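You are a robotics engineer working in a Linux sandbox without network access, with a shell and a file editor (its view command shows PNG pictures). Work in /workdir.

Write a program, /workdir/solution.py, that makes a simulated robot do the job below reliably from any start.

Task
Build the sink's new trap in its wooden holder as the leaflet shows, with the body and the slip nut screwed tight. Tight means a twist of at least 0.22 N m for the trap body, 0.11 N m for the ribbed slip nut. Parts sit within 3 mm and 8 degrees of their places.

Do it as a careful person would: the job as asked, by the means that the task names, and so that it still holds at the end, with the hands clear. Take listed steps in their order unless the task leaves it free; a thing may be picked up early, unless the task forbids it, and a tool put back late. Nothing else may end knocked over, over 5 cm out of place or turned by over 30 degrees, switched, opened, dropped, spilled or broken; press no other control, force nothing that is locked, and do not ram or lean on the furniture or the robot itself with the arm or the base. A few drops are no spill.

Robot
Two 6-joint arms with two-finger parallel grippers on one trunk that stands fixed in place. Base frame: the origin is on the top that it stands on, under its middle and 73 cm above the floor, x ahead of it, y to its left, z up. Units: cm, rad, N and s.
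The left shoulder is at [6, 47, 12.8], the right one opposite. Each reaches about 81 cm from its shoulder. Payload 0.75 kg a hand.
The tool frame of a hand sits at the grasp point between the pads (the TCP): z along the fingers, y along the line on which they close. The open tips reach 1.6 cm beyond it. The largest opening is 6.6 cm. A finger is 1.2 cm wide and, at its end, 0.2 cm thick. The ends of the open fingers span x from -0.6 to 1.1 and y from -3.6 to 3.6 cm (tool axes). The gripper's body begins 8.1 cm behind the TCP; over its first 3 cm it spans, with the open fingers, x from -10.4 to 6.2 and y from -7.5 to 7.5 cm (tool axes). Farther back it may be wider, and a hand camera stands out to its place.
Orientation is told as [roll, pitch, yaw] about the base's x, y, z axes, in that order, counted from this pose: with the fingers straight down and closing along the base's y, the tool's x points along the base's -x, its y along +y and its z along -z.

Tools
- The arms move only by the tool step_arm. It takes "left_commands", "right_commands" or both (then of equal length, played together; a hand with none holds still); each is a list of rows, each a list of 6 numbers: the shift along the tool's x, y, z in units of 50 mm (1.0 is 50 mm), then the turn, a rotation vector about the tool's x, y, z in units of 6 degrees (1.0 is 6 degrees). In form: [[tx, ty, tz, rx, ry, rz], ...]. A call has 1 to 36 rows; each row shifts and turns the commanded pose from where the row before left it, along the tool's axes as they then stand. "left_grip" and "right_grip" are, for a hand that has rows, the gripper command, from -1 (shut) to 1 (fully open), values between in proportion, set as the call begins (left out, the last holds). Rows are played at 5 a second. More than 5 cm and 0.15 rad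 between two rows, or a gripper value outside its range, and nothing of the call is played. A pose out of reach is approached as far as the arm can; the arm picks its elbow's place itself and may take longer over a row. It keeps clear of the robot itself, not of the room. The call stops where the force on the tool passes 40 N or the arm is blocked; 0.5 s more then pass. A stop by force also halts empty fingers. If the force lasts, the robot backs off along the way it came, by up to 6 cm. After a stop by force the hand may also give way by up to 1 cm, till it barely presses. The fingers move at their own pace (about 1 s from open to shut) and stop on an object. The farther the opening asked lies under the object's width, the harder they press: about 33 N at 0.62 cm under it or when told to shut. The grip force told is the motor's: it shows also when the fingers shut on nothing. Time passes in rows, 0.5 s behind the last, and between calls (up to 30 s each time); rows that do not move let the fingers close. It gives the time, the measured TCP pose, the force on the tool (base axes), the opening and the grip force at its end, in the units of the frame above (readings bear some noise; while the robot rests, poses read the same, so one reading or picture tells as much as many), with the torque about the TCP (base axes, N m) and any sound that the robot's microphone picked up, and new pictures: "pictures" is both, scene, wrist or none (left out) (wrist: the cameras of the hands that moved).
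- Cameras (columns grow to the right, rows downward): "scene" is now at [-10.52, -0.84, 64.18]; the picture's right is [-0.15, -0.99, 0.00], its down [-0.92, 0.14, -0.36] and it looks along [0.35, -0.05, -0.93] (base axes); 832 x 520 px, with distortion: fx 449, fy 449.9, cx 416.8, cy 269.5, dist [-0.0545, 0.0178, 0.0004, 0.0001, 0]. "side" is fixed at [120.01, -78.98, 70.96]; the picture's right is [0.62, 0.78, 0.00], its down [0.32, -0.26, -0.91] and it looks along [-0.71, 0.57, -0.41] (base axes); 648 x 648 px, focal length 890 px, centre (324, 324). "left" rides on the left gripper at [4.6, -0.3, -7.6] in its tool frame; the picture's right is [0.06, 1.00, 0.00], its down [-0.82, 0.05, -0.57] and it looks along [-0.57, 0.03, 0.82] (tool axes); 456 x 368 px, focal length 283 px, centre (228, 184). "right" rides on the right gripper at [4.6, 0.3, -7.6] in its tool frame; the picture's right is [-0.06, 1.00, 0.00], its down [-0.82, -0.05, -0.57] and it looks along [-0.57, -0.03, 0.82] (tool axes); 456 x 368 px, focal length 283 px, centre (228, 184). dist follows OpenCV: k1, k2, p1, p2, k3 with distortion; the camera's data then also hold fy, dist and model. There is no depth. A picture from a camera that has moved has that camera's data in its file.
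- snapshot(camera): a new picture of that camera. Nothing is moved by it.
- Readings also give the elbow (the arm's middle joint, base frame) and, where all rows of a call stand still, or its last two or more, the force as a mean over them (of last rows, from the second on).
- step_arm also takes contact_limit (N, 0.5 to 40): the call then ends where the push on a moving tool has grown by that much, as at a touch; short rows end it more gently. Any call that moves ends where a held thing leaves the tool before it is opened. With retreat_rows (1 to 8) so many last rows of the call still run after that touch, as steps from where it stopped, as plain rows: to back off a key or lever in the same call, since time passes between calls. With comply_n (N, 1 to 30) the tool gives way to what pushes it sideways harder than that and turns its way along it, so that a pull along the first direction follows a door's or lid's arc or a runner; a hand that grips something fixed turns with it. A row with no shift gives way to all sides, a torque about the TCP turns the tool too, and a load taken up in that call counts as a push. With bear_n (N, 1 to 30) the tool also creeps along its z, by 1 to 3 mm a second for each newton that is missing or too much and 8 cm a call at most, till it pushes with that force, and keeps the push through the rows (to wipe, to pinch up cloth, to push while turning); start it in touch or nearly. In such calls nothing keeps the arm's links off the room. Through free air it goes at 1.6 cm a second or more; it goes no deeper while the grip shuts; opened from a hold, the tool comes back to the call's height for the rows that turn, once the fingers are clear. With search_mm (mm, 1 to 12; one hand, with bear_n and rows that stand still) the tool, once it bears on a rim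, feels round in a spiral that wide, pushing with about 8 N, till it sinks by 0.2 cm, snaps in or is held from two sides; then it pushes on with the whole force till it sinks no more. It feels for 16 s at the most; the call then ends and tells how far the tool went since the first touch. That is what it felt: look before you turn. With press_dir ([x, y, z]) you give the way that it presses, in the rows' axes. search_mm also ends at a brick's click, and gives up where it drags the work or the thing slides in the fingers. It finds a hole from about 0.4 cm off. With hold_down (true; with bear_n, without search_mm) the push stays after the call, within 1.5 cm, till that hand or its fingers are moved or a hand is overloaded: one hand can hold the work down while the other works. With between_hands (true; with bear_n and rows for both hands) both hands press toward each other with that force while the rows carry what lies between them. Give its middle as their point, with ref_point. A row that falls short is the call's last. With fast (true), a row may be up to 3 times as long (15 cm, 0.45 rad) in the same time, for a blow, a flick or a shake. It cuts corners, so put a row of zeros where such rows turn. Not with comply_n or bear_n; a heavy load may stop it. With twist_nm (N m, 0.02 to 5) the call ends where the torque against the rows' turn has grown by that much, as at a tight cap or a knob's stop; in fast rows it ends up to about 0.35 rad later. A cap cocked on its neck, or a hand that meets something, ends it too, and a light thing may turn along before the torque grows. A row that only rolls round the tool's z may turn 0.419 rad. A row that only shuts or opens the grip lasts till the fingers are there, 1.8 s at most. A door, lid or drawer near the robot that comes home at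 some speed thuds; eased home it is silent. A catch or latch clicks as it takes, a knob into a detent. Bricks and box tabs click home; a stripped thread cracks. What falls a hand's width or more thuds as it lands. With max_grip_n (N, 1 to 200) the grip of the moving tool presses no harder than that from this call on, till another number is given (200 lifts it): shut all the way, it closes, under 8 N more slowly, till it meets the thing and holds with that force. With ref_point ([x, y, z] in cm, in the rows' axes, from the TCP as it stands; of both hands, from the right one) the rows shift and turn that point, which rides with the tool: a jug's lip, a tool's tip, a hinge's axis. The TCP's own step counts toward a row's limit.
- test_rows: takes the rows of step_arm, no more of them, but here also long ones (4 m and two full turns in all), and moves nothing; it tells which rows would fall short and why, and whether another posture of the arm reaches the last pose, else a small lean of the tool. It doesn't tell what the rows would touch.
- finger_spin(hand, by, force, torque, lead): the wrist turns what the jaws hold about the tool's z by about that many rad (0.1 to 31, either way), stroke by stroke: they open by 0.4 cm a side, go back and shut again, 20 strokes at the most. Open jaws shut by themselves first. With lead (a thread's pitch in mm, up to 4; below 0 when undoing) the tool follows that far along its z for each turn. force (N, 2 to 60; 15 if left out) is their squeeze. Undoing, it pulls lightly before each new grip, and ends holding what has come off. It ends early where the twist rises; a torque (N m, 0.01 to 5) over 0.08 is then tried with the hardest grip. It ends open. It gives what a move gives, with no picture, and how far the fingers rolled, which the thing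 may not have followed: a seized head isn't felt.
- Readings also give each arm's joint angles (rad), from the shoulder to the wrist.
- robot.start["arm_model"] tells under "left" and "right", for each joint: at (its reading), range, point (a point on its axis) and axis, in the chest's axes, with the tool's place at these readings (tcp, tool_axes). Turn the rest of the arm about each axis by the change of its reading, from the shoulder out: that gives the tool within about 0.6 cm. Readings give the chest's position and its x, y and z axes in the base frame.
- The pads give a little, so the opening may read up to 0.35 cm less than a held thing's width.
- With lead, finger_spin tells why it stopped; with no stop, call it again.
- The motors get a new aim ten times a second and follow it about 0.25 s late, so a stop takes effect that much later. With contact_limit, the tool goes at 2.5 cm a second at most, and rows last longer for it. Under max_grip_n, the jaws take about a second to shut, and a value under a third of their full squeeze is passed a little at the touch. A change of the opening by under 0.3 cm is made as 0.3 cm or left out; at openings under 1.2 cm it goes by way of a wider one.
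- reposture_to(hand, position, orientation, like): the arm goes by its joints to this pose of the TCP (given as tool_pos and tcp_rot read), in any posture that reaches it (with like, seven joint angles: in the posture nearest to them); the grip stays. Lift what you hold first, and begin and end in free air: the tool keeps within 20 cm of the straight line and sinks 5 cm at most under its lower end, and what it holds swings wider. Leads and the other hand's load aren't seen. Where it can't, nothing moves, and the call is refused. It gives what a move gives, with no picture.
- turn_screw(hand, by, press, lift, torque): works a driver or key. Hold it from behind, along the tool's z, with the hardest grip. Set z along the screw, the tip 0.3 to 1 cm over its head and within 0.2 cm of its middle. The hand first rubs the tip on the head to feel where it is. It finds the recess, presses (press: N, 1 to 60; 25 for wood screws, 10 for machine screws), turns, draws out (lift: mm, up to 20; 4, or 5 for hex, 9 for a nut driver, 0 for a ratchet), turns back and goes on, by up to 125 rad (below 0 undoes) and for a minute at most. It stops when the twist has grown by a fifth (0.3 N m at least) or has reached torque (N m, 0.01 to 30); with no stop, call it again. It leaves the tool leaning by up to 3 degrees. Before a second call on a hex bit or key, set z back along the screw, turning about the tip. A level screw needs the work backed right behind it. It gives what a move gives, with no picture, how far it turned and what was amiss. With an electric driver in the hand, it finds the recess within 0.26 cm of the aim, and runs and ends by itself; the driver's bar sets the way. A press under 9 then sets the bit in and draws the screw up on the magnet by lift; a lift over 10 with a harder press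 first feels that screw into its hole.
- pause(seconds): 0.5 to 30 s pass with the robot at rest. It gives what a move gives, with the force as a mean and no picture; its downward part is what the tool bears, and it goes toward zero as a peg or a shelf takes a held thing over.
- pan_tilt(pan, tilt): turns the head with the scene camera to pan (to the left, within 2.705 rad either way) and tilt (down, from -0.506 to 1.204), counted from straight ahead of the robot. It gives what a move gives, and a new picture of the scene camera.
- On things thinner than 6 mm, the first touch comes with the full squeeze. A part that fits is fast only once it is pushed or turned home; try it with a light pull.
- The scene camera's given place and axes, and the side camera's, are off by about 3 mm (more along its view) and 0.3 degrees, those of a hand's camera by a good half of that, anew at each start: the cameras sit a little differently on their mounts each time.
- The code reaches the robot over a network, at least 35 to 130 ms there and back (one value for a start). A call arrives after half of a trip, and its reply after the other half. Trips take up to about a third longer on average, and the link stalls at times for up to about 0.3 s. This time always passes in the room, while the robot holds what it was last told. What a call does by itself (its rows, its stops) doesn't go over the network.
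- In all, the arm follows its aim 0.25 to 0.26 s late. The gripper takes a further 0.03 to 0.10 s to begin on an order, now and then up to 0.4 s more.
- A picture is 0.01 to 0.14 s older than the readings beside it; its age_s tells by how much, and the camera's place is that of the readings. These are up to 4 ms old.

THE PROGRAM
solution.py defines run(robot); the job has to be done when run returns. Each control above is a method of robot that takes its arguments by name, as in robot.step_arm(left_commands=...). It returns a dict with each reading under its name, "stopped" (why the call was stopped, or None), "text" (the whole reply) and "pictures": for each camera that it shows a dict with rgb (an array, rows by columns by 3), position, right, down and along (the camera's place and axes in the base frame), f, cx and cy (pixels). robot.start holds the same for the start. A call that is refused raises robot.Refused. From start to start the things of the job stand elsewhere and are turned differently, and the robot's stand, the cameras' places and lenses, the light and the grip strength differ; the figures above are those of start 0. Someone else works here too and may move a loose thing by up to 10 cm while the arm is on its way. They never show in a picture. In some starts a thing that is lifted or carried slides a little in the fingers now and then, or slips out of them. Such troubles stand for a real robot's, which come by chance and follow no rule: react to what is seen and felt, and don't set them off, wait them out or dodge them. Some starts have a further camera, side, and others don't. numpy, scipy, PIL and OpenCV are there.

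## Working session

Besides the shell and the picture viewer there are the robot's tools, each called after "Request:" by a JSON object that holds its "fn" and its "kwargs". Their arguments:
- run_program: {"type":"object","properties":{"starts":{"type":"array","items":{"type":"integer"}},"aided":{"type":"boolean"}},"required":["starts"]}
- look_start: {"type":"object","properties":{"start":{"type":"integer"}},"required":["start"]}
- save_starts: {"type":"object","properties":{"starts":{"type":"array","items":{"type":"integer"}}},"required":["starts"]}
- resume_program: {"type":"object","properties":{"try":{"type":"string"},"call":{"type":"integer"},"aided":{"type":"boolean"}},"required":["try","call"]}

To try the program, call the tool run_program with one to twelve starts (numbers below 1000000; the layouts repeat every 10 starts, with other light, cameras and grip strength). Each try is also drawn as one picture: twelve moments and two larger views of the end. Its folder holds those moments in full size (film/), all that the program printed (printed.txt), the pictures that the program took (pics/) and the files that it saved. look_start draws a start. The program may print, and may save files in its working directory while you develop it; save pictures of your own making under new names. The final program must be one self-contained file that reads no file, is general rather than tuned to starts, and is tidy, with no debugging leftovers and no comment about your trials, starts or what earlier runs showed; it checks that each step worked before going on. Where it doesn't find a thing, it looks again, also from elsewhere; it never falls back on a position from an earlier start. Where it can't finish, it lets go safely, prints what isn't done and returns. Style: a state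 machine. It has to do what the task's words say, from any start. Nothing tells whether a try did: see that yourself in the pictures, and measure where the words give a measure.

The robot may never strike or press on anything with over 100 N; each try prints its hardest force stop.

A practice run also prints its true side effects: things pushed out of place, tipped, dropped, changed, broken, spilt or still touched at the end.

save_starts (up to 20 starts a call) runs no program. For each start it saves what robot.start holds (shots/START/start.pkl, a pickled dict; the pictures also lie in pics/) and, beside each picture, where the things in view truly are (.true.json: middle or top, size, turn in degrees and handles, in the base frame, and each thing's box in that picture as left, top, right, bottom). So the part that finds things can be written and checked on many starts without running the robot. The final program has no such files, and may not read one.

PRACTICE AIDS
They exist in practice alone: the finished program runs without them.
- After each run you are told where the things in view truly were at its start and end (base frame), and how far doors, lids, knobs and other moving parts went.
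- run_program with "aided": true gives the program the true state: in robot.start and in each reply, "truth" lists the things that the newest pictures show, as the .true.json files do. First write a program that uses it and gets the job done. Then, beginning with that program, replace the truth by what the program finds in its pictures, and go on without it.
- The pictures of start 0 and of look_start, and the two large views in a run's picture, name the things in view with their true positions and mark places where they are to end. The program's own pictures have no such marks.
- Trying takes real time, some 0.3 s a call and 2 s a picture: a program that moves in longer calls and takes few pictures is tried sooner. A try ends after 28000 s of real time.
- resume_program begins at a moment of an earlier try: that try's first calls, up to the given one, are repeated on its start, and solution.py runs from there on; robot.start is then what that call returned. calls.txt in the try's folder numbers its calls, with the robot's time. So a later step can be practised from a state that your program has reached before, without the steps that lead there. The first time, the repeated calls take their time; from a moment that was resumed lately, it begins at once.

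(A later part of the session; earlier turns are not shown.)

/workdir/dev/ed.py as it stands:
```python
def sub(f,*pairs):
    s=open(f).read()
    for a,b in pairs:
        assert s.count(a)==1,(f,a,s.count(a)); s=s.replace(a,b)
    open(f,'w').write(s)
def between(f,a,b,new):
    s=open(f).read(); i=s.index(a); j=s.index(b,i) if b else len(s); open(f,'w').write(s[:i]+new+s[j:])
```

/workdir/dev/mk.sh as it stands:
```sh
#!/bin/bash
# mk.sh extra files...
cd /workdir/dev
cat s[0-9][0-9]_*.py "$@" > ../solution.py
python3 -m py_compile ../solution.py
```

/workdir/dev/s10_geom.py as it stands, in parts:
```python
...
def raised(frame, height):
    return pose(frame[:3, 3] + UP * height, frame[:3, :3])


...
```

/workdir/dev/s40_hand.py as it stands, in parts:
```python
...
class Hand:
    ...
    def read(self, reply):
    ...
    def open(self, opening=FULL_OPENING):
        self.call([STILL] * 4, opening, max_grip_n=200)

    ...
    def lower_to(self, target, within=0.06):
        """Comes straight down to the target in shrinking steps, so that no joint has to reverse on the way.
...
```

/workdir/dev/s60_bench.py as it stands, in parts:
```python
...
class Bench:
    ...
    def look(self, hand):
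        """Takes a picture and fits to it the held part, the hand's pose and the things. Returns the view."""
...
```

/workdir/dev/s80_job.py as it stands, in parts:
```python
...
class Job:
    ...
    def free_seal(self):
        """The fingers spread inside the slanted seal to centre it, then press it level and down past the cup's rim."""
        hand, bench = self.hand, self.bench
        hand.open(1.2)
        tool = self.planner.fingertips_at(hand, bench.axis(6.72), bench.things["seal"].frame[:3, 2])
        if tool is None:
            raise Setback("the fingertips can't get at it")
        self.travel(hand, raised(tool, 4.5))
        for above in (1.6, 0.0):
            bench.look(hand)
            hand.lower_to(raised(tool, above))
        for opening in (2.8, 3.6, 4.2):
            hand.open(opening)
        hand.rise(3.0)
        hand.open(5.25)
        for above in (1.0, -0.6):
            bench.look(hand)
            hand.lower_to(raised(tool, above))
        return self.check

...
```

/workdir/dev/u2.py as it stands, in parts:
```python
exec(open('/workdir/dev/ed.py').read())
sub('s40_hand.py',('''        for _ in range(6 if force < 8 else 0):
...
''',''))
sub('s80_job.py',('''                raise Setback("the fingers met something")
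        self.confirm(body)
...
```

```bash
cd /workdir/runs; for d in 062* 063* 064*; do echo $d; grep -E "==|PARAM|MEAN|open|lower|END|!!" $d/log.txt | cut -c1-190; done
```

```text
062_start133
== seal exp call 72 t 124 real 0 cpu 1 left  
PARAM {'y': -0.45}
      lower [-0.5 -0.1  0.5] mm F1.8 
      lower [ 0.1 -0.3  0.5] mm F2.4 
== seal check call 83 t 139 real 35 cpu 1 left  true [16.5, 5.1, 7.2] yaw -165.0 tilt 1
      open 2.60 w2.60 [[16.5, 5.1, 6.3], 22]
== seal check_seal call 85 t 142 real 39 cpu 1 left est [0.   0.   5.16] 0.0deg true [16.5, 5.1, 6.3] yaw -164.0 tilt 22
      dark flat 0.15 best 77 0.95 || MEAN flat 0.48 best slant 1 (az 338) 0.97 true [[16.5, 5.1, 6.3], 22]
== seal free_seal call 96 t 160 real 64 cpu 4 left est [ 0.21 -0.01  6.25] 20.5deg true [16.5, 5.1, 6.3] yaw -164.0 tilt 22
      open 1.20 w1.25 [[16.5, 5.1, 6.3], 22]
      lower [-0.8  0.1 -1.1] mm F2.7 
      lower [ 0.3  0.1 -1. ] mm F2.6 
      open 2.80 w2.86 [[16.3, 5.1, 6.3], 19]
      open 3.60 w3.54 [[16.1, 5.1, 6.2], 15]
      open 4.20 w3.68 [[16.0, 5.1, 6.2], 16]
      open 5.25 w3.70 [[16.1, 4.9, 9.3], 16]
      lower [-0.1 -0.4 -0.3] mm F2.3 
      lower [ 0.2 -0.6  2.9] mm F13.3 BLOCKED
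== seal check call 127 t 213 real 146 cpu 7 left est [0.41 0.03 6.2 ] 20.9deg true [16.1, 4.9, 6.1] yaw -163.0 tilt 15
== seal check_seal call 128 t 214 real 149 cpu 7 left est [0.   0.   5.16] 0.0deg true [16.1, 5.0, 9.2] yaw -163.0 tilt 15
      dark flat 0.12 best 64 0.27 || MEAN flat 0.25 best slant 0 (az 248) 0.20 true [[9.3, 7.7, 11.2], 15]
!! setback while at check_seal (seal): it is not on the cup
== seal recover call 139 t 236 real 190 cpu 10 left est [15.46  4.87  0.  ] 0.0deg true [9.3, 7.7, 11.2] yaw -100.0 tilt 15
== seal choose call 140 t 238 real 193 cpu 10 left est [-0.01 -0.02  0.64] 0.1deg true [9.2, 7.7, 10.1] yaw 92.0 tilt 1
== seal examine call 140 t 238 real 193 cpu 10 left est [15.46  4.87  0.  ] 0.0deg true [9.3, 7.7, 12.6] yaw -100.0 tilt 15
== seal choose call 147 t 250 real 218 cpu 12 left est [-0.01 -0.02  0.64] 0.1deg true [22.0, 11.2, 7.0] yaw 111.0 tilt 1
== seal find call 147 t 250 real 218 cpu 12 left  true [22.0, 11.2, 9.5] yaw -81.0 tilt 16
== seal choose call 151 t 262 real 245 cpu 17 left est [-0.01 -0.02  0.64] 0.1deg true [23.9, 36.2, 21.5] yaw 80.0 tilt 1
== seal examine call 151 t 262 real 245 cpu 17 left  true [23.9, 36.3, 24.0] yaw -112.0 tilt 16
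== seal choose call 155 t 270 real 259 cpu 19 left est [-0.01 -0.02  0.64] 0.1deg true [7.8, 15.7, 12.7] yaw 24.0 tilt 1
== seal examine call 155 t 270 real 259 cpu 19 left  true [7.8, 15.7, 15.3] yaw -168.0 tilt 15
== seal choose call 170 t 303 real 324 cpu 26 right est [-0.01 -0.02  0.64] 0.1deg true [24.0, 36.2, 21.7] yaw 80.0 tilt 1
== seal examine call 170 t 303 real 324 cpu 26 right  true [24.1, 36.3, 24.2] yaw -112.0 tilt 17
== seal choose call 175 t 315 real 350 cpu 28 left est [-0.01 -0.02  0.64] 0.1deg true [22.0, 15.1, 11.7] yaw 48.0 tilt 0
== seal examine call 175 t 315 real 350 cpu 28 left  true [22.1, 15.1, 14.2] yaw -144.0 tilt 15
== seal choose call 180 t 327 real 373 cpu 30 right est [-0.01 -0.02  0.64] 0.1deg true [24.2, 36.3, 21.6] yaw 80.0 tilt 1
== seal examine call 180 t 327 real 373 cpu 30 right  true [24.2, 36.4, 24.2] yaw -112.0 tilt 16
== seal choose call 184 t 333 real 386 cpu 32 right est [-0.01 -0.02  0.64] 0.1deg true [24.2, 36.3, 21.7] yaw 80.0 tilt 1
== seal examine call 184 t 333 real 386 cpu 32 right  true [24.2, 36.4, 24.2] yaw -112.0 tilt 16
== seal choose call 189 t 343 real 410 cpu 34 left est [-0.01 -0.02  0.64] 0.1deg true [7.9, 32.6, 11.6] yaw 26.0 tilt 1
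== seal examine call 189 t 343 real 410 cpu 34 left  true [7.9, 32.6, 14.2] yaw -166.0 tilt 14
== seal choose call 193 t 350 real 425 cpu 35 left est [-0.01 -0.02  0.64] 0.1deg true [20.3, 30.9, 11.6] yaw 62.0 tilt 1
== seal examine call 193 t 350 real 425 cpu 35 left  true [20.4, 31.0, 14.2] yaw -130.0 tilt 16
== seal choose call 197 t 358 real 442 cpu 36 left est [-0.01 -0.02  0.64] 0.1deg true [-4.3, 18.1, 13.2] yaw 1.0 tilt 1
== seal examine call 197 t 358 real 442 cpu 36 left  true [-4.3, 18.1, 15.7] yaw 169.0 tilt 14
== seal choose call 202 t 373 real 470 cpu 37 right est [-0.01 -0.02  0.64] 0.1deg true [24.1, 36.3, 21.6] yaw 80.0 tilt 1
== seal examine call 202 t 373 real 470 cpu 37 right  true [24.2, 36.4, 24.2] yaw -112.0 tilt 16
== seal choose call 206 t 379 real 485 cpu 39 right est [-0.01 -0.02  0.64] 0.1deg true [24.2, 36.3, 21.7] yaw 80.0 tilt 1
== seal examine call 206 t 379 real 485 cpu 39 right  true [24.2, 36.4, 24.2] yaw -112.0 tilt 16
== seal choose call 213 t 392 real 505 cpu 42 right est [-0.01 -0.02  0.64] 0.1deg true [24.2, 36.2, 21.7] yaw 80.0 tilt 1
== seal examine call 213 t 392 real 505 cpu 42 right  true [24.3, 36.3, 24.3] yaw -112.0 tilt 16
== seal choose call 218 t 406 real 525 cpu 42 left est [-0.01 -0.02  0.64] 0.1deg true [-3.9, 31.4, 11.4] yaw -12.0 tilt 1
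== seal examine call 218 t 406 real 525 cpu 42 left  true [-3.9, 31.4, 14.0] yaw 155.0 tilt 14
== seal choose call 223 t 426 real 560 cpu 53 left est [-0.01 -0.02  0.64] 0.1deg true [23.0, 48.8, 11.7] yaw 39.0 tilt 1
== seal examine call 223 t 426 real 560 cpu 53 left  true [23.1, 48.9, 14.2] yaw -154.0 tilt 16
== seal choose call 228 t 440 real 580 cpu 54 right est [-0.01 -0.02  0.64] 0.1deg true [24.2, 36.2, 21.8] yaw 80.0 tilt 1
== seal examine call 228 t 440 real 580 cpu 54 right  true [24.2, 36.3, 24.3] yaw -112.0 tilt 16
== seal choose call 232 t 449 real 596 cpu 55 right est [-0.01 -0.02  0.64] 0.1deg true [24.2, 36.2, 21.9] yaw 80.0 tilt 1
== seal examine call 232 t 449 real 596 cpu 55 right  true [24.3, 36.2, 24.4] yaw -112.0 tilt 16
== seal choose call 237 t 456 real 608 cpu 56 left est [-0.01 -0.02  0.64] 0.1deg true [34.8, 43.2, 11.6] yaw 104.0 tilt 1
== seal examine call 237 t 456 real 608 cpu 56 left  true [34.8, 43.3, 14.2] yaw -88.0 tilt 16
== seal choose call 242 t 471 real 634 cpu 64 right est [-0.01 -0.02  0.64] 0.1deg true [24.3, 36.4, 21.6] yaw 80.0 tilt 0
== seal examine call 242 t 471 real 634 cpu 64 right  true [24.3, 36.5, 24.1] yaw -112.0 tilt 15
== seal choose call 246 t 479 real 643 cpu 65 right est [-0.01 -0.02  0.64] 0.1deg true [24.3, 36.4, 21.7] yaw 80.0 tilt 0
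== seal find call 246 t 479 real 643 cpu 65 right  true [24.3, 36.5, 24.2] yaw -112.0 tilt 15
== seal choose call 250 t 490 real 664 cpu 70 right est [-0.01 -0.02  0.64] 0.1deg true [24.3, 36.4, 21.7] yaw 80.0 tilt 0
== seal examine call 250 t 490 real 664 cpu 70 right  true [24.3, 36.5, 24.3] yaw -112.0 tilt 15
== seal choose call 254 t 498 real 675 cpu 72 left est [-0.01 -0.02  0.64] 0.1deg true [7.6, 16.0, 12.9] yaw 24.0 tilt 1
== seal examine call 254 t 498 real 675 cpu 72 left  true [7.6, 16.0, 15.4] yaw -168.0 tilt 15
== seal choose call 259 t 511 real 691 cpu 74 right est [-0.01 -0.02  0.64] 0.1deg true [24.3, 36.3, 21.6] yaw 80.0 tilt 1
== seal examine call 259 t 511 real 691 cpu 74 right  true [24.4, 36.4, 24.1] yaw -112.0 tilt 16
== seal choose call 263 t 519 real 702 cpu 75 right est [-0.01 -0.02  0.64] 0.1deg true [24.4, 36.3, 21.6] yaw 80.0 tilt 1
== seal examine call 263 t 519 real 702 cpu 75 right  true [24.4, 36.4, 24.2] yaw -112.0 tilt 16
== seal choose call 268 t 528 real 714 cpu 77 left est [-0.01 -0.02  0.64] 0.1deg true [21.9, 15.1, 11.7] yaw 48.0 tilt 1
== seal examine call 268 t 528 real 714 cpu 77 left  true [22.0, 15.2, 14.3] yaw -145.0 tilt 15
== seal choose call 273 t 539 real 730 cpu 79 right est [-0.01 -0.02  0.64] 0.1deg true [24.2, 36.2, 21.4] yaw 80.0 tilt 1
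== seal examine call 273 t 539 real 730 cpu 79 right  true [24.2, 36.3, 24.0] yaw -112.0 tilt 16
== seal choose call 277 t 545 real 739 cpu 81 right est [-0.01 -0.02  0.64] 0.1deg true [24.2, 36.2, 21.5] yaw 80.0 tilt 1
== seal examine call 277 t 545 real 739 cpu 81 right  true [24.2, 36.3, 24.0] yaw -112.0 tilt 16
== seal choose call 282 t 556 real 756 cpu 82 left est [-0.01 -0.02  0.64] 0.1deg true [8.0, 32.6, 11.6] yaw 26.0 tilt 1
== seal examine call 282 t 556 real 756 cpu 82 left  true [8.0, 32.6, 14.2] yaw -166.0 tilt 14
== seal choose call 286 t 562 real 766 cpu 83 left est [-0.01 -0.02  0.64] 0.1deg true [20.5, 31.0, 11.6] yaw 62.0 tilt 0
== seal examine call 286 t 562 real 766 cpu 83 left  true [20.5, 31.0, 14.2] yaw -130.0 tilt 16
== seal choose call 290 t 570 real 778 cpu 84 left est [-0.01 -0.02  0.64] 0.1deg true [-4.4, 18.2, 13.1] yaw 0.0 tilt 2
== seal examine call 290 t 570 real 778 cpu 84 left  true [-4.4, 18.2, 15.7] yaw 168.0 tilt 14
== seal choose call 295 t 585 real 801 cpu 85 right est [-0.01 -0.02  0.64] 0.1deg true [24.1, 36.2, 21.8] yaw 80.0 tilt 1
== seal examine call 295 t 585 real 801 cpu 85 right  true [24.1, 36.3, 24.3] yaw -112.0 tilt 16
== seal choose call 299 t 591 real 813 cpu 87 right est [-0.01 -0.02  0.64] 0.1deg true [24.1, 36.2, 21.8] yaw 80.0 tilt 1
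== seal examine call 299 t 591 real 813 cpu 87 right  true [24.2, 36.3, 24.4] yaw -112.0 tilt 17
== seal choose call 306 t 604 real 832 cpu 89 right est [-0.01 -0.02  0.64] 0.1deg true [24.2, 36.2, 21.9] yaw 80.0 tilt 1
!! setback while at choose (seal): no hand can get at it
== seal recover call 306 t 604 real 833 cpu 90 right est [ 18.29 -27.22  -0.1 ] 1.8deg true [24.2, 36.3, 24.4] yaw -112.0 tilt 17
== seal choose call 307 t 607 real 836 cpu 90 right est [-0.01 -0.02  0.64] 0.1deg true [24.2, 36.2, 21.9] yaw 80.0 tilt 1
== seal examine call 307 t 607 real 836 cpu 90 right est [ 18.29 -27.22  -0.1 ] 1.8deg true [24.2, 36.3, 24.4] yaw -112.0 tilt 17
== seal choose call 314 t 623 real 858 cpu 92 right est [-0.01 -0.02  0.64] 0.1deg true [24.2, 36.2, 21.9] yaw 80.0 tilt 1
== seal find call 314 t 623 real 858 cpu 92 right  true [24.3, 36.3, 24.4] yaw -112.0 tilt 17
== seal choose call 318 t 637 real 885 cpu 97 right est [-0.01 -0.02  0.64] 0.1deg true [24.2, 36.2, 21.9] yaw 80.0 tilt 1
== seal examine call 318 t 637 real 885 cpu 97 right  true [24.3, 36.3, 24.4] yaw -112.0 tilt 17
== seal choose call 322 t 645 real 899 cpu 99 left est [-0.01 -0.02  0.64] 0.1deg true [7.9, 15.8, 13.0] yaw 24.0 tilt 1
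== seal examine call 322 t 645 real 899 cpu 99 left  true [7.9, 15.8, 15.5] yaw -169.0 tilt 15
== seal choose call 327 t 658 real 916 cpu 100 right est [-0.01 -0.02  0.64] 0.1deg true [24.1, 36.3, 21.6] yaw 80.0 tilt 1
== seal examine call 327 t 658 real 916 cpu 100 right  true [24.2, 36.3, 24.2] yaw -112.0 tilt 16
== seal choose call 331 t 666 real 928 cpu 102 right est [-0.01 -0.02  0.64] 0.1deg true [24.2, 36.2, 21.7] yaw 80.0 tilt 1
== seal examine call 331 t 666 real 928 cpu 102 right  true [24.2, 36.3, 24.2] yaw -112.0 tilt 16
== seal choose call 336 t 678 real 945 cpu 104 left est [-0.01 -0.02  0.64] 0.1deg true [21.9, 15.1, 11.7] yaw 48.0 tilt 1
== seal examine call 336 t 678 real 945 cpu 104 left  true [22.0, 15.2, 14.3] yaw -145.0 tilt 15
== seal choose call 341 t 690 real 961 cpu 106 right est [-0.01 -0.02  0.64] 0.1deg true [24.3, 36.1, 21.6] yaw 80.0 tilt 1
== seal examine call 341 t 690 real 961 cpu 106 right  true [24.3, 36.2, 24.1] yaw -112.0 tilt 16
== seal choose call 345 t 695 real 969 cpu 107 right est [-0.01 -0.02  0.64] 0.1deg true [24.3, 36.1, 21.7] yaw 80.0 tilt 1
== seal examine call 345 t 695 real 969 cpu 107 right  true [24.3, 36.2, 24.2] yaw -112.0 tilt 16
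== seal choose call 350 t 706 real 984 cpu 109 left est [-0.01 -0.02  0.64] 0.1deg true [8.1, 32.7, 11.5] yaw 26.0 tilt 1
== seal examine call 350 t 706 real 984 cpu 109 left  true [8.1, 32.7, 14.1] yaw -166.0 tilt 14
== seal choose call 354 t 713 real 992 cpu 110 left est [-0.01 -0.02  0.64] 0.1deg true [20.4, 30.8, 11.5] yaw 62.0 tilt 0
== seal examine call 354 t 713 real 992 cpu 110 left  true [20.5, 30.8, 14.1] yaw -130.0 tilt 16
== seal choose call 358 t 720 real 1002 cpu 111 left est [-0.01 -0.02  0.64] 0.1deg true [-4.4, 18.2, 13.3] yaw 0.0 tilt 1
== seal examine call 358 t 720 real 1002 cpu 111 left  true [-4.4, 18.2, 15.8] yaw 168.0 tilt 14
== seal choose call 363 t 735 real 1022 cpu 112 right est [-0.01 -0.02  0.64] 0.1deg true [24.1, 36.3, 21.6] yaw 80.0 tilt 1
== seal examine call 363 t 735 real 1022 cpu 112 right  true [24.2, 36.4, 24.1] yaw -112.0 tilt 17
== seal choose call 367 t 741 real 1033 cpu 114 right est [-0.01 -0.02  0.64] 0.1deg true [24.2, 36.3, 21.6] yaw 80.0 tilt 1
== seal examine call 367 t 741 real 1033 cpu 114 right  true [24.2, 36.4, 24.2] yaw -113.0 tilt 17
== seal choose call 374 t 754 real 1056 cpu 116 right est [-0.01 -0.02  0.64] 0.1deg true [24.2, 36.3, 21.7] yaw 80.0 tilt 1
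!! setback while at choose (seal): no hand can get at it
== seal recover call 374 t 754 real 1056 cpu 117 right est [ 18.27 -27.22  -0.1 ] 1.2deg true [24.3, 36.4, 24.2] yaw -113.0 tilt 17
== seal choose call 375 t 757 real 1060 cpu 117 right est [-0.01 -0.02  0.64] 0.1deg true [24.3, 36.3, 21.7] yaw 80.0 tilt 1
== seal examine call 375 t 757 real 1060 cpu 117 right est [ 18.27 -27.22  -0.1 ] 1.2deg true [24.3, 36.4, 24.2] yaw -113.0 tilt 17
== seal choose call 379 t 765 real 1072 cpu 118 right est [-0.01 -0.02  0.64] 0.1deg true [24.3, 36.3, 21.7] yaw 80.0 tilt 1
== seal find call 379 t 765 real 1072 cpu 118 right  true [24.3, 36.4, 24.2] yaw -113.0 tilt 17
!! not done: seal
!! not done: body
!! not done: pipe
!! not done: washer
!! not done: nut
!! not done: fitting
END todo ['seal', 'body', 'pipe', 'washer', 'nut', 'fitting'] setbacks {'cup': 0, 'seal': 17} calls 384 t 776 real 1087
063_start133
== seal exp call 72 t 124 real 0 cpu 1 left  
PARAM {'y': 0.8, 'x': -0.5}
      lower [-0.6  0.2 -0.6] mm F1.8 
      lower [ 0.1 -0.2 -0.6] mm F2.2 
== seal check call 83 t 139 real 24 cpu 1 left  true [15.4, 4.2, 7.0] yaw -165.0 tilt 1
      open 2.60 w2.60 [[15.4, 4.3, 6.3], 26]
== seal check_seal call 85 t 143 real 28 cpu 1 left est [0.   0.   5.16] 0.0deg true [15.4, 4.3, 6.3] yaw -168.0 tilt 26
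      dark flat 0.38 best 48 0.93 || MEAN flat 0.22 best slant 3 (az 202) 0.94 true [[15.4, 4.3, 6.3], 26]
== seal free_seal call 96 t 160 real 44 cpu 4 left est [-0.44 -0.58  6.16] 31.7deg true [15.4, 4.3, 6.3] yaw -168.0 tilt 26
      open 1.20 w1.25 [[15.4, 4.3, 6.3], 26]
      lower [-0.3 -0.3  0.5] mm F2.1 
      lower [-0.4  0.8 -3. ] mm F0.0 
      open 2.80 w2.86 [[15.7, 4.6, 6.4], 14]
      open 3.60 w3.61 [[15.9, 5.0, 6.2], 16]
      open 4.20 w3.67 [[15.9, 4.9, 6.2], 16]
      open 5.25 w3.71 [[15.9, 4.9, 9.2], 14]
      lower [ 0.2 -0.3  1. ] mm F0.0 
      lower [ 0.4 -0.8  2.9] mm F11.3 BLOCKED
== seal check call 124 t 212 real 96 cpu 7 left est [-0.45 -0.53  6.16] 32.6deg true [16.0, 4.9, 6.1] yaw -164.0 tilt 15
== seal check_seal call 125 t 213 real 97 cpu 7 left est [0.   0.   5.16] 0.0deg true [16.0, 5.0, 9.2] yaw -164.0 tilt 16
      dark flat 0.47 best 5 0.37 || MEAN flat 0.20 best slant 4 (az 0) 0.20 true [[21.1, 10.2, 11.4], 15]
!! setback while at check_seal (seal): it is not on the cup
== seal recover call 136 t 233 real 130 cpu 10 left est [15.46  4.87 -0.  ] 0.0deg true [21.1, 10.2, 11.4] yaw 99.0 tilt 15
== seal choose call 137 t 235 real 132 cpu 10 left est [ 0.   -0.03  0.63] 0.2deg true [21.0, 10.2, 10.2] yaw -67.0 tilt 0
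== seal examine call 137 t 235 real 132 cpu 10 left est [15.46  4.87 -0.  ] 0.0deg true [21.0, 10.2, 12.7] yaw 99.0 tilt 15
< truncated lines 162-241 >
...-0.03  0.63] 0.2deg true [24.3, 36.2, 21.5] yaw 36.0 tilt 1
== seal examine call 326 t 660 real 841 cpu 98 right  true [24.3, 36.2, 24.0] yaw -158.0 tilt 15
== seal choose call 331 t 669 real 853 cpu 100 left est [ 0.   -0.03  0.63] 0.2deg true [22.2, 15.2, 11.8] yaw 4.0 tilt 1
== seal examine call 331 t 669 real 853 cpu 100 left  true [22.1, 15.2, 14.3] yaw 169.0 tilt 16
== seal choose call 336 t 681 real 867 cpu 102 right est [ 0.   -0.03  0.63] 0.2deg true [24.1, 36.0, 21.5] yaw 36.0 tilt 1
== seal examine call 336 t 681 real 867 cpu 102 right  true [24.1, 36.0, 24.0] yaw -158.0 tilt 15
== seal choose call 340 t 686 real 874 cpu 104 right est [ 0.   -0.03  0.63] 0.2deg true [24.1, 36.0, 21.5] yaw 36.0 tilt 1
== seal examine call 340 t 686 real 874 cpu 104 right  true [24.1, 36.0, 24.1] yaw -158.0 tilt 15
== seal choose call 345 t 698 real 887 cpu 105 left est [ 0.   -0.03  0.63] 0.2deg true [8.0, 32.7, 11.6] yaw -17.0 tilt 1
== seal examine call 345 t 698 real 887 cpu 105 left  true [7.9, 32.6, 14.2] yaw 148.0 tilt 17
== seal choose call 349 t 704 real 895 cpu 107 left est [ 0.   -0.03  0.63] 0.2deg true [20.5, 30.9, 11.6] yaw 19.0 tilt 0
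== seal examine call 349 t 704 real 895 cpu 107 left  true [20.4, 30.9, 14.1] yaw -176.0 tilt 15
== seal choose call 353 t 712 real 904 cpu 107 left est [ 0.   -0.03  0.63] 0.2deg true [-4.2, 18.2, 13.1] yaw -43.0 tilt 1
== seal examine call 353 t 712 real 904 cpu 108 left  true [-4.3, 18.2, 15.6] yaw 122.0 tilt 16
== seal choose call 358 t 726 real 919 cpu 108 right est [ 0.   -0.03  0.63] 0.2deg true [24.0, 36.1, 21.8] yaw 36.0 tilt 1
== seal examine call 358 t 726 real 919 cpu 108 right  true [23.9, 36.1, 24.4] yaw -158.0 tilt 14
== seal choose call 362 t 732 real 927 cpu 110 right est [ 0.   -0.03  0.63] 0.2deg true [24.0, 36.1, 21.9] yaw 36.0 tilt 1
== seal examine call 362 t 732 real 927 cpu 110 right  true [24.0, 36.1, 24.4] yaw -158.0 tilt 14
== seal choose call 366 t 740 real 937 cpu 112 right est [ 0.   -0.03  0.63] 0.2deg true [24.0, 36.1, 21.9] yaw 36.0 tilt 1
== seal examine call 366 t 740 real 937 cpu 112 right  true [24.0, 36.1, 24.5] yaw -158.0 tilt 14
== seal choose call 371 t 751 real 950 cpu 113 left est [ 0.   -0.03  0.63] 0.2deg true [-4.1, 31.0, 11.4] yaw -56.0 tilt 1
== seal examine call 371 t 751 real 950 cpu 113 left  true [-4.3, 31.1, 14.0] yaw 109.0 tilt 17
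== seal choose call 376 t 771 real 979 cpu 123 left est [ 0.   -0.03  0.63] 0.2deg true [22.7, 48.6, 11.4] yaw -5.0 tilt 1
== seal examine call 376 t 771 real 979 cpu 123 left  true [22.6, 48.7, 13.9] yaw 161.0 tilt 15
== seal choose call 381 t 784 real 995 cpu 124 right est [ 0.   -0.03  0.63] 0.2deg true [24.4, 36.2, 21.8] yaw 36.0 tilt 1
== seal examine call 381 t 784 real 995 cpu 124 right  true [24.3, 36.2, 24.4] yaw -158.0 tilt 15
== seal choose call 385 t 793 real 1006 cpu 124 right est [ 0.   -0.03  0.63] 0.2deg true [24.4, 36.2, 21.9] yaw 36.0 tilt 1
== seal examine call 385 t 793 real 1006 cpu 124 right  true [24.4, 36.1, 24.5] yaw -158.0 tilt 15
== seal choose call 390 t 800 real 1017 cpu 125 left est [ 0.   -0.03  0.63] 0.2deg true [34.2, 43.1, 11.3] yaw 60.0 tilt 1
== seal examine call 390 t 800 real 1017 cpu 125 left  true [34.3, 43.1, 13.8] yaw -135.0 tilt 15
== seal choose call 395 t 815 real 1042 cpu 133 right est [ 0.   -0.03  0.63] 0.2deg true [24.6, 36.4, 22.1] yaw 36.0 tilt 1
== seal examine call 395 t 815 real 1042 cpu 133 right  true [24.5, 36.3, 24.6] yaw -158.0 tilt 16
== seal choose call 399 t 822 real 1052 cpu 134 right est [ 0.   -0.03  0.63] 0.2deg true [24.6, 36.4, 22.1] yaw 36.0 tilt 1
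== seal find call 399 t 822 real 1052 cpu 134 right  true [24.5, 36.3, 24.6] yaw -158.0 tilt 16
!! not done: seal
!! not done: body
!! not done: pipe
!! not done: washer
!! not done: nut
!! not done: fitting
END todo ['seal', 'body', 'pipe', 'washer', 'nut', 'fitting'] setbacks {'cup': 0, 'seal': 16} calls 404 t 830 real 1062
064_start133
== seal exp call 72 t 124 real 0 cpu 1 left  
PARAM {'x': -0.14}
      lower [-0.9  0.3 -1.1] mm F1.4 
      lower [ 0.4  1.  -1.7] mm F5.1 
== seal check call 84 t 140 real 27 cpu 1 left  true [16.1, 5.0, 6.9] yaw -165.0 tilt 1
      open 2.60 w2.52 [[16.0, 5.0, 6.2], 16]
== seal check_seal call 86 t 143 real 31 cpu 1 left est [0.   0.   5.16] 0.0deg true [16.0, 5.0, 6.2] yaw -163.0 tilt 16
      dark flat 0.32 best 76 0.95 || MEAN flat 0.63 best slant 0 (az 0) 0.96 true [[16.0, 5.0, 6.2], 16]
== seal free_seal call 97 t 160 real 48 cpu 4 left est [-0.07 -0.02  6.04] 14.7deg true [16.0, 5.0, 6.2] yaw -163.0 tilt 16
      open 1.20 w1.25 [[16.0, 5.0, 6.2], 16]
      lower [-1.2  0.9 -2.3] mm F0.9 
      lower [ 0.4  0.3 -0.4] mm F2.8 
      open 2.80 w2.86 [[16.0, 5.0, 6.2], 16]
      open 3.60 w3.55 [[16.0, 5.1, 6.2], 16]
      open 4.20 w3.68 [[16.0, 5.1, 6.2], 15]
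      open 5.25 w3.71 [[16.0, 4.9, 9.4], 16]
      lower [0.2 0.4 0.6] mm F-0.1 
      lower [ 0.6 -0.9  3.6] mm F9.2 BLOCKED
== seal check call 126 t 211 real 103 cpu 6 left est [-0.02 -0.03  6.02] 14.9deg true [16.1, 4.9, 6.2] yaw -163.0 tilt 16
== seal check_seal call 127 t 212 real 105 cpu 7 left est [0.   0.   5.16] 0.0deg true [16.2, 4.7, 9.0] yaw -163.0 tilt 16
      dark flat 0.59 best 15 0.40 || MEAN flat 0.25 best slant 0 (az 270) 0.16 true [[21.1, 10.2, 11.4], 16]
!! setback while at check_seal (seal): it is not on the cup
== seal recover call 138 t 234 real 133 cpu 10 left est [15.46  4.87 -0.  ] 0.0deg true [21.1, 10.2, 11.4] yaw 122.0 tilt 16
== seal choose call 139 t 236 real 135 cpu 10 left est [-0.06 -0.    0.64] 0.1deg true [21.1, 10.2, 10.2] yaw -44.0 tilt 0
== seal examine call 139 t 236 real 135 cpu 10 left est [15.46  4.87 -0.  ] 0.0deg true [21.1, 10.1, 12.8] yaw 122.0 tilt 16
== seal choose call 143 t 241 real 144 cpu 11 left est [-0.06 -0.    0.64] 0.1deg true [14.4, 12.3, 11.5] yaw 12.0 tilt 1
== seal find call 143 t 241 real 144 cpu 11 left  true [14.4, 12.2, 14.1] yaw 179.0 tilt 15
== seal choose call 147 t 255 real 164 cpu 16 left est [-0.06 -0.    0.64] 0.1deg true [23.9, 36.0, 21.3] yaw 59.0 tilt 1
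== seal examine call 147 t 255 real 164 cpu 16 left  true [24.0, 36.1, 23.8] yaw -135.0 tilt 17
== seal choose call 151 t 263 real 174 cpu 18 left est [-0.06 -0.    0.64] 0.1deg true [7.9, 15.7, 12.8] yaw 2.0 tilt 1
== seal examine call 151 t 263 real 174 cpu 18 left  true [8.0, 15.7, 15.4] yaw 169.0 tilt 15
== seal choose call 169 t 299 real 218 cpu 25 right est [-0.06 -0.    0.64] 0.1deg true [24.0, 36.1, 21.7] yaw 59.0 tilt 1
!! setback while at choose (seal): no hand can get at it
== seal recover call 169 t 299 real 220 cpu 26 right est [ 18.47 -27.86   0.57] 7.2deg true [24.1, 36.2, 24.2] yaw -135.0 tilt 16
== seal choose call 170 t 302 real 222 cpu 26 right est [-0.06 -0.    0.64] 0.1deg true [24.0, 36.1, 21.7] yaw 59.0 tilt 1
== seal examine call 170 t 302 real 222 cpu 26 right est [ 18.47 -27.86   0.57] 7.2deg true [24.1, 36.2, 24.2] yaw -135.0 tilt 16
== seal choose call 174 t 310 real 234 cpu 27 right est [-0.06 -0.    0.64] 0.1deg true [24.0, 36.1, 21.7] yaw 59.0 tilt 1
== seal find call 174 t 310 real 234 cpu 27 right  true [24.1, 36.2, 24.2] yaw -135.0 tilt 16
== seal choose call 178 t 326 real 257 cpu 33 right est [-0.06 -0.    0.64] 0.1deg true [24.1, 36.1, 21.7] yaw 59.0 tilt 1
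== seal examine call 178 t 326 real 257 cpu 33 right  true [24.1, 36.2, 24.2] yaw -135.0 tilt 16
== seal choose call 182 t 334 real 267 cpu 35 left est [-0.06 -0.    0.64] 0.1deg true [8.0, 15.8, 12.6] yaw 2.0 tilt 1
== seal examine call 182 t 334 real 267 cpu 35 left  true [8.0, 15.7, 15.2] yaw 169.0 tilt 15
== seal choose call 187 t 346 real 282 cpu 36 right est [-0.06 -0.    0.64] 0.1deg true [24.1, 36.0, 21.5] yaw 59.0 tilt 1
== seal examine call 187 t 346 real 282 cpu 36 right  true [24.1, 36.1, 24.1] yaw -135.0 tilt 16
== seal choose call 192 t 358 real 296 cpu 39 left est [-0.06 -0.    0.64] 0.1deg true [22.1, 15.2, 11.6] yaw 26.0 tilt 1
== seal examine call 192 t 358 real 296 cpu 39 left  true [22.1, 15.2, 14.1] yaw -168.0 tilt 15
== seal choose call 197 t 369 real 310 cpu 40 right est [-0.06 -0.    0.64] 0.1deg true [24.0, 36.2, 21.5] yaw 59.0 tilt 1
== seal examine call 197 t 369 real 310 cpu 40 right  true [24.1, 36.2, 24.0] yaw -135.0 tilt 16
== seal choose call 201 t 375 real 318 cpu 42 right est [-0.06 -0.    0.64] 0.1deg true [24.1, 36.2, 21.6] yaw 59.0 tilt 1
== seal examine call 201 t 375 real 318 cpu 42 right  true [24.1, 36.2, 24.1] yaw -135.0 tilt 16
== seal choose call 206 t 386 real 331 cpu 44 left est [-0.06 -0.    0.64] 0.1deg true [8.0, 32.6, 11.7] yaw 5.0 tilt 1
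== seal examine call 206 t 386 real 331 cpu 44 left  true [8.0, 32.5, 14.2] yaw 171.0 tilt 15
== seal choose call 210 t 393 real 339 cpu 45 left est [-0.06 -0.    0.64] 0.1deg true [20.3, 30.8, 11.6] yaw 41.0 tilt 1
== seal examine call 210 t 393 real 339 cpu 45 left  true [20.4, 30.9, 14.2] yaw -153.0 tilt 16
== seal choose call 217 t 407 real 357 cpu 47 left est [-0.06 -0.    0.64] 0.1deg true [2.1, 10.5, 8.5] yaw 60.0 tilt 0
== seal examine call 217 t 407 real 357 cpu 47 left  true [2.2, 10.5, 11.1] yaw -134.0 tilt 15
== seal choose call 222 t 419 real 371 cpu 48 right est [-0.06 -0.    0.64] 0.1deg true [23.7, 36.1, 21.4] yaw 59.0 tilt 1
== seal examine call 222 t 419 real 371 cpu 48 right  true [23.8, 36.2, 24.0] yaw -135.0 tilt 16
== seal choose call 226 t 425 real 380 cpu 50 right est [-0.06 -0.    0.64] 0.1deg true [23.8, 36.1, 21.5] yaw 59.0 tilt 1
== seal examine call 226 t 425 real 380 cpu 50 right  true [23.8, 36.1, 24.0] yaw -135.0 tilt 16
== seal choose call 233 t 439 real 396 cpu 52 right est [-0.06 -0.    0.64] 0.1deg true [23.8, 36.1, 21.5] yaw 59.0 tilt 1
== seal examine call 233 t 439 real 396 cpu 52 right  true [23.9, 36.1, 24.1] yaw -135.0 tilt 16
== seal choose call 238 t 452 real 411 cpu 53 left est [-0.06 -0.    0.64] 0.1deg true [-4.0, 31.1, 11.3] yaw -34.0 tilt 1
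== seal examine call 238 t 452 real 411 cpu 53 left  true [-4.0, 31.0, 13.8] yaw 133.0 tilt 15
== seal choose call 243 t 471 real 442 cpu 62 left est [-0.06 -0.    0.64] 0.1deg true [22.8, 48.4, 11.6] yaw 18.0 tilt 1
== seal examine call 243 t 471 real 442 cpu 62 left  true [22.8, 48.5, 14.2] yaw -176.0 tilt 15
== seal choose call 248 t 484 real 456 cpu 63 right est [-0.06 -0.    0.64] 0.1deg true [24.3, 36.3, 21.7] yaw 58.0 tilt 1
== seal examine call 248 t 484 real 456 cpu 63 right  true [24.4, 36.3, 24.3] yaw -135.0 tilt 16
== seal choose call 252 t 494 real 466 cpu 64 right est [-0.06 -0.    0.64] 0.1deg true [24.3, 36.2, 21.8] yaw 58.0 tilt 0
== seal examine call 252 t 494 real 466 cpu 64 right  true [24.4, 36.3, 24.3] yaw -135.0 tilt 16
== seal choose call 257 t 501 real 475 cpu 65 left est [-0.06 -0.    0.64] 0.1deg true [34.5, 43.3, 11.5] yaw 83.0 tilt 1
== seal examine call 257 t 501 real 475 cpu 65 left  true [34.6, 43.4, 14.0] yaw -111.0 tilt 16
== seal choose call 262 t 515 real 496 cpu 72 right est [-0.06 -0.    0.64] 0.1deg true [24.3, 36.3, 21.7] yaw 59.0 tilt 1
== seal examine call 262 t 515 real 496 cpu 72 right  true [24.4, 36.3, 24.3] yaw -134.0 tilt 15
== seal choose call 266 t 522 real 503 cpu 73 right est [-0.06 -0.    0.64] 0.1deg true [24.3, 36.3, 21.8] yaw 59.0 tilt 0
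== seal find call 266 t 522 real 503 cpu 73 right  true [24.4, 36.3, 24.4] yaw -135.0 tilt 15
== seal choose call 270 t 534 real 521 cpu 77 right est [-0.06 -0.    0.64] 0.1deg true [24.3, 36.3, 21.9] yaw 59.0 tilt 0
== seal examine call 270 t 534 real 521 cpu 77 right  true [24.4, 36.3, 24.4] yaw -135.0 tilt 15
== seal choose call 274 t 542 real 531 cpu 79 left est [-0.06 -0.    0.64] 0.1deg true [7.8, 15.6, 12.8] yaw 2.0 tilt 1
== seal examine call 274 t 542 real 531 cpu 79 left  true [7.8, 15.6, 15.3] yaw 168.0 tilt 15
== seal choose call 279 t 554 real 545 cpu 81 right est [-0.06 -0.    0.64] 0.1deg true [24.2, 36.4, 21.5] yaw 59.0 tilt 1
== seal examine call 279 t 554 real 545 cpu 81 right  true [24.3, 36.4, 24.1] yaw -135.0 tilt 16
== seal choose call 283 t 562 real 554 cpu 82 right est [-0.06 -0.    0.64] 0.1deg true [24.3, 36.4, 21.6] yaw 59.0 tilt 1
== seal examine call 283 t 562 real 554 cpu 82 right  true [24.3, 36.4, 24.1] yaw -135.0 tilt 16
== seal choose call 288 t 571 real 565 cpu 84 left est [-0.06 -0.    0.64] 0.1deg true [22.0, 15.3, 11.6] yaw 26.0 tilt 1
== seal examine call 288 t 571 real 565 cpu 84 left  true [22.0, 15.2, 14.2] yaw -168.0 tilt 15
== seal choose call 293 t 582 real 578 cpu 85 right est [-0.06 -0.    0.64] 0.1deg true [24.1, 36.3, 21.5] yaw 58.0 tilt 1
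== seal examine call 293 t 582 real 578 cpu 85 right  true [24.1, 36.3, 24.1] yaw -135.0 tilt 16
== seal choose call 297 t 588 real 586 cpu 87 right est [-0.06 -0.    0.64] 0.1deg true [24.1, 36.3, 21.6] yaw 59.0 tilt 1
== seal examine call 297 t 588 real 586 cpu 87 right  true [24.2, 36.3, 24.2] yaw -135.0 tilt 16
== seal choose call 302 t 599 real 599 cpu 89 left est [-0.06 -0.    0.64] 0.1deg true [8.0, 32.6, 11.5] yaw 5.0 tilt 1
== seal examine call 302 t 599 real 599 cpu 89 left  true [8.0, 32.6, 14.1] yaw 171.0 tilt 15
== seal choose call 306 t 606 real 608 cpu 90 left est [-0.06 -0.    0.64] 0.1deg true [20.3, 30.7, 11.6] yaw 41.0 tilt 0
== seal examine call 306 t 606 real 608 cpu 90 left  true [20.4, 30.7, 14.1] yaw -153.0 tilt 16
== seal choose call 310 t 613 real 617 cpu 91 left est [-0.06 -0.    0.64] 0.1deg true [-4.0, 18.2, 13.2] yaw -21.0 tilt 1
== seal examine call 310 t 613 real 617 cpu 91 left  true [-4.0, 18.1, 15.7] yaw 146.0 tilt 14
== seal choose call 315 t 628 real 632 cpu 92 right est [-0.06 -0.    0.64] 0.1deg true [24.1, 35.9, 21.7] yaw 59.0 tilt 1
== seal examine call 315 t 628 real 632 cpu 92 right  true [24.1, 36.0, 24.2] yaw -135.0 tilt 17
== seal choose call 319 t 634 real 640 cpu 94 right est [-0.06 -0.    0.64] 0.1deg true [24.1, 35.9, 21.7] yaw 59.0 tilt 1
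== seal examine call 319 t 634 real 640 cpu 94 right  true [24.2, 36.0, 24.3] yaw -135.0 tilt 17
== seal choose call 326 t 647 real 656 cpu 96 right est [-0.06 -0.    0.64] 0.1deg true [24.1, 35.9, 21.8] yaw 59.0 tilt 1
!! setback while at choose (seal): no hand can get at it
== seal recover call 326 t 647 real 657 cpu 97 right est [ 18.86 -28.06   1.  ] 5.9deg true [24.2, 36.0, 24.3] yaw -135.0 tilt 17
== seal choose call 327 t 650 real 660 cpu 97 right est [-0.06 -0.    0.64] 0.1deg true [24.2, 35.9, 21.8] yaw 59.0 tilt 1
== seal examine call 327 t 650 real 660 cpu 97 right est [ 18.86 -28.06   1.  ] 5.9deg true [24.2, 36.0, 24.3] yaw -135.0 tilt 17
== seal choose call 331 t 654 real 666 cpu 99 right est [-0.06 -0.    0.64] 0.1deg true [24.2, 35.9, 21.8] yaw 59.0 tilt 1
== seal find call 331 t 654 real 666 cpu 99 right  true [24.2, 36.0, 24.3] yaw -135.0 tilt 17
!! not done: seal
!! not done: body
!! not done: pipe
!! not done: washer
!! not done: nut
!! not done: fitting
END todo ['seal', 'body', 'pipe', 'washer', 'nut', 'fitting'] setbacks {'cup': 0, 'seal': 17} calls 336 t 665 real 680
```

```bash
cd /workdir/dev; cat > /tmp/e.py <<'EOF'
exec(open('/workdir/dev/ed.py').read())
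sub('s80_job.py',('''        for opening in (2.8, 3.6, 4.2):
''','''        for opening in (2.6, 3.3, 2.0):
'''))
EOF
python3 /tmp/e.py; ./mk.sh dev0.py dev1.py; echo "body_choose seal_recover setback 5" > stop.txt; cat > queue.txt <<'EOF'
64
dict(y=-0.45)
dict(y=0.8,x=-0.5)
dict(x=-0.14)
dict(x=0.3)
dict(x=1.1,z=1.0)
dict(y=-0.9,x=-0.7,z=1.5)
EOF
```

```text
(no output)
```

Request:
{"fn": "resume_program", "kwargs": {"try": "045_start133", "call": 72, "aided": true}}

```text
start 133: the program ran to its end; ended at 281 s after 110 calls; force stops 0; side effects: none; picture: runs/065_start133/film.png
truly, at the start (base frame, cm): trap cup middle [10.3, 32.3, 3.0], turned 32.0 degrees; black seal middle [14.7, 21.6, 1.4], turned -74.0 degrees; inlet pipe middle [28.4, -3.9, 3.8], turned -33.0 degrees; red washer middle [3.7, -23.0, 0.4], turned -175.0 degrees; steel waste fitting middle [7.1, 8.3, 2.0], turned -96.0 degrees; trap body middle [30.1, 12.2, 3.4], turned 54.0 degrees; ribbed slip nut middle [19.5, -28.3, 1.2], turned 127.0 degrees; trap leaflet middle [49.5, 8.7, 13.3], turned -89.0 degrees; seal rest middle [14.7, 21.6, 0.6], turned -74.0 degrees
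truly, at the end (base frame, cm): trap cup middle [16.0, 5.0, 3.6], turned 29.0 degrees; black seal middle [16.1, 5.0, 5.4], turned -164.0 degrees; inlet pipe middle [28.4, -3.9, 3.8], turned -33.0 degrees; red washer middle [3.7, -23.0, 0.4], turned -175.0 degrees; steel waste fitting middle [7.1, 8.3, 2.0], turned -96.0 degrees; trap body middle [30.1, 12.2, 3.4], turned 54.0 degrees; ribbed slip nut middle [19.5, -28.3, 1.2], turned 127.0 degrees; seal rest middle [14.6, 21.8, 0.6], turned -74.0 degrees; trap leaflet middle [49.5, 8.7, 13.3], turned -89.0 degrees
```

```bash
cd /workdir/runs; for d in 065*; do echo $d; grep -E "==|PARAM|MEAN|open|lower|END|!!" $d/log.txt | cut -c1-150 | tail -n +6 | head -50; done
```

```text
065_start133
      open 2.60 w2.60 [[16.4, 5.1, 6.3], 21]
== seal check_seal call 85 t 143 real 28 cpu 1 left est [0.   0.   5.16] 0.0deg true [16.4, 5.1, 6.3] yaw -164.0 tilt 21
      dark flat 0.15 best 2 0.96 || MEAN flat 0.52 best slant 2 (az 0) 0.97 true [[16.4, 5.1, 6.3], 21]
== seal free_seal call 96 t 160 real 47 cpu 4 left est [0.4  0.2  6.25] 21.6deg true [16.4, 5.1, 6.3] yaw -164.0 tilt 21
      open 1.20 w1.25 [[16.4, 5.1, 6.3], 21]
      lower [ 0.2 -0.1 -2.8] mm F0.2 
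      lower [ 0.4 -0.8 -1. ] mm F2.3 
      open 2.60 w2.65 [[16.4, 5.1, 6.3], 20]
      open 3.30 w3.35 [[16.1, 5.0, 6.3], 18]
      open 2.00 w2.05 [[16.1, 5.0, 6.3], 18]
      open 5.25 w5.26 [[16.1, 5.0, 6.3], 18]
      lower [ 0.3  0.1 -0.3] mm F2.3 
      lower [ 0.3 -1.2 -1.1] mm F2.5 
== seal check call 127 t 202 real 89 cpu 6 left est [ 0.1  -0.01  6.11] 17.8deg true [16.2, 5.1, 6.3] yaw -163.0 tilt 19
== seal check_seal call 128 t 204 real 90 cpu 6 left est [0.   0.   5.16] 0.0deg true [16.2, 5.1, 6.3] yaw -163.0 tilt 19
      dark flat 0.97 best 1 1.00 || MEAN flat 0.56 best slant 0 (az 338) 0.96 true [[16.2, 5.1, 6.3], 19]
== seal free_seal call 139 t 219 real 108 cpu 9 left est [0.02 0.01 6.04] 15.0deg true [16.2, 5.1, 6.3] yaw -163.0 tilt 19
      open 1.20 w1.25 [[16.2, 5.1, 6.3], 19]
      lower [-0.7 -0.1 -1.2] mm F1.3 
      lower [ 0.5  0.  -1.4] mm F3.0 
      open 2.60 w2.65 [[16.2, 5.1, 6.3], 19]
      open 3.30 w3.35 [[16.1, 5.1, 6.2], 16]
      open 2.00 w2.05 [[16.1, 5.1, 6.2], 16]
      open 5.25 w5.26 [[16.1, 5.1, 6.2], 16]
      lower [ 0.2  0.3 -1.1] mm F1.4 
      lower [-0.   1.6 -1.3] mm F1.6 
== seal check call 170 t 262 real 151 cpu 11 left est [0.05 0.01 6.04] 16.0deg true [16.1, 5.0, 5.4] yaw -164.0 tilt 0
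== seal check_seal call 171 t 264 real 152 cpu 11 left est [0.   0.   5.16] 0.0deg true [16.1, 5.0, 5.4] yaw -164.0 tilt 0
      dark flat 0.94 best 27 0.93 || MEAN flat 0.96 best slant 1 (az 45) 0.66 true [[16.1, 5.0, 5.4], 0]
== body choose call 182 t 280 real 171 cpu 14 left est [ 0.05 -0.01  5.17] 0.4deg true [16.1, 5.0, 5.4] yaw -164.0 tilt 0
END todo ['body', 'pipe', 'washer', 'nut', 'fitting'] setbacks {'cup': 0, 'seal': 4} calls 182 t 280 real 171
```

```bash
cd /workdir/dev; cat > /tmp/e.py <<'EOF'
exec(open('/workdir/dev/ed.py').read())
sub('s80_job.py',('''        for opening in (2.6, 3.3, 2.0):
''','''        for opening in (2.6, 3.45, 2.0):
'''),('''        hand.open(5.25)
        for above in (1.0, -0.6):
            bench.look(hand)
            hand.lower_to(raised(tool, above))
''','''        hand.open(5.0)
        for above in (1.0, -0.5):
            bench.look(hand)
            hand.lower_to(raised(tool, above))
        hand.open()
'''))
EOF
python3 /tmp/e.py; ./mk.sh dev0.py dev1.py
```

```text
(no output)
```

Request:
{"fn": "resume_program", "kwargs": {"try": "045_start133", "call": 72, "aided": true}}

```text
start 133: the program ran to its end; ended at 222 s after 66 calls; force stops 0; side effects: none; picture: runs/066_start133/film.png
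truly, at the start (base frame, cm): trap cup middle [10.3, 32.3, 3.0], turned 32.0 degrees; black seal middle [14.7, 21.6, 1.4], turned -74.0 degrees; inlet pipe middle [28.4, -3.9, 3.8], turned -33.0 degrees; red washer middle [3.7, -23.0, 0.4], turned -175.0 degrees; steel waste fitting middle [7.1, 8.3, 2.0], turned -96.0 degrees; trap body middle [30.1, 12.2, 3.4], turned 54.0 degrees; ribbed slip nut middle [19.5, -28.3, 1.2], turned 127.0 degrees; trap leaflet middle [49.5, 8.7, 13.3], turned -89.0 degrees; seal rest middle [14.7, 21.6, 0.6], turned -74.0 degrees
truly, at the end (base frame, cm): trap cup middle [16.0, 4.9, 3.6], turned 30.0 degrees; black seal middle [16.0, 5.0, 5.4], turned -163.0 degrees; inlet pipe middle [28.4, -3.9, 3.8], turned -33.0 degrees; red washer middle [3.7, -23.0, 0.4], turned -175.0 degrees; steel waste fitting middle [7.1, 8.3, 2.0], turned -96.0 degrees; trap body middle [30.1, 12.2, 3.4], turned 54.0 degrees; ribbed slip nut middle [19.5, -28.3, 1.2], turned 127.0 degrees; seal rest middle [14.6, 21.8, 0.6], turned -74.0 degrees; trap leaflet middle [49.5, 8.7, 13.3], turned -89.0 degrees
```

Request:
{"fn": "resume_program", "kwargs": {"try": "045_start133", "call": 72, "aided": true}}

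```text
start 133: the program ran to its end; ended at 218 s after 62 calls; force stops 0; side effects: none; picture: runs/067_start133/film.png
truly, at the start (base frame, cm): trap cup middle [10.3, 32.3, 3.0], turned 32.0 degrees; black seal middle [14.7, 21.6, 1.4], turned -74.0 degrees; inlet pipe middle [28.4, -3.9, 3.8], turned -33.0 degrees; red washer middle [3.7, -23.0, 0.4], turned -175.0 degrees; steel waste fitting middle [7.1, 8.3, 2.0], turned -96.0 degrees; trap body middle [30.1, 12.2, 3.4], turned 54.0 degrees; ribbed slip nut middle [19.5, -28.3, 1.2], turned 127.0 degrees; trap leaflet middle [49.5, 8.7, 13.3], turned -89.0 degrees; seal rest middle [14.7, 21.6, 0.6], turned -74.0 degrees
truly, at the end (base frame, cm): trap cup middle [16.0, 5.0, 3.6], turned 29.0 degrees; black seal middle [16.0, 4.9, 5.4], turned -166.0 degrees; inlet pipe middle [28.4, -3.9, 3.8], turned -33.0 degrees; red washer middle [3.7, -23.0, 0.4], turned -175.0 degrees; steel waste fitting middle [7.1, 8.3, 2.0], turned -96.0 degrees; trap body middle [30.1, 12.2, 3.4], turned 54.0 degrees; ribbed slip nut middle [19.5, -28.3, 1.2], turned 127.0 degrees; seal rest middle [14.6, 21.8, 0.6], turned -74.0 degrees; trap leaflet middle [49.5, 8.7, 13.3], turned -89.0 degrees
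```

```bash
cd /workdir/runs; for d in 066* 067*; do echo $d; grep -E "PARAM|MEAN|open [35]|lower|END|!!" $d/log.txt | cut -c1-150 | head -30; done
```

```text
066_start133
PARAM {'y': 0.8, 'x': -0.5}
      lower [-0.   0.6 -1.3] mm F1.4 
      lower [ 0.4 -0.2 -1.6] mm F2.2 
      dark flat 0.35 best 49 0.95 || MEAN flat 0.19 best slant 3 (az 202) 0.96 true [[15.4, 4.2, 6.2], 36]
      lower [-0.3 -0.3  0.6] mm F1.8 
      lower [-0.4  0.2 -0.9] mm F0.1 
      open 3.45 w3.46 [[15.9, 4.9, 6.2], 17]
      open 5.00 w5.05 [[15.9, 4.9, 6.2], 17]
      lower [ 0.2 -0.4  0. ] mm F2.1 
      lower [0.2 0.1 0.2] mm F2.6 
      dark flat 0.97 best 7 0.92 || MEAN flat 0.97 best slant 0 (az 68) 0.63 true [[16.0, 5.0, 5.4], 0]
END todo ['body', 'pipe', 'washer', 'nut', 'fitting'] setbacks {'cup': 0, 'seal': 2} calls 138 t 222 real 106
067_start133
PARAM {'x': -0.14}
      lower [-0.5 -0.6 -1.1] mm F1.2 
      lower [0.1 0.1 1. ] mm F2.4 
      dark flat 0.32 best 56 0.95 || MEAN flat 0.41 best slant 0 (az 270) 0.93 true [[16.0, 4.9, 6.2], 16]
      lower [-0.2  0.5  0.8] mm F2.2 
      lower [0.1 0.5 0.3] mm F2.8 
      open 3.45 w3.46 [[16.0, 4.9, 6.2], 16]
      open 5.00 w5.05 [[16.0, 4.9, 6.2], 16]
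      lower [-0.5  0.1  0.3] mm F1.6 
      lower [-0.3  0.7  6.2] mm F10.4 BLOCKED
      dark flat 0.97 best 26 0.85 || MEAN flat 0.97 best slant 1 (az 45) 0.61 true [[16.0, 4.9, 5.4], 0]
END todo ['body', 'pipe', 'washer', 'nut', 'fitting'] setbacks {'cup': 0, 'seal': 2} calls 134 t 218 real 77
```

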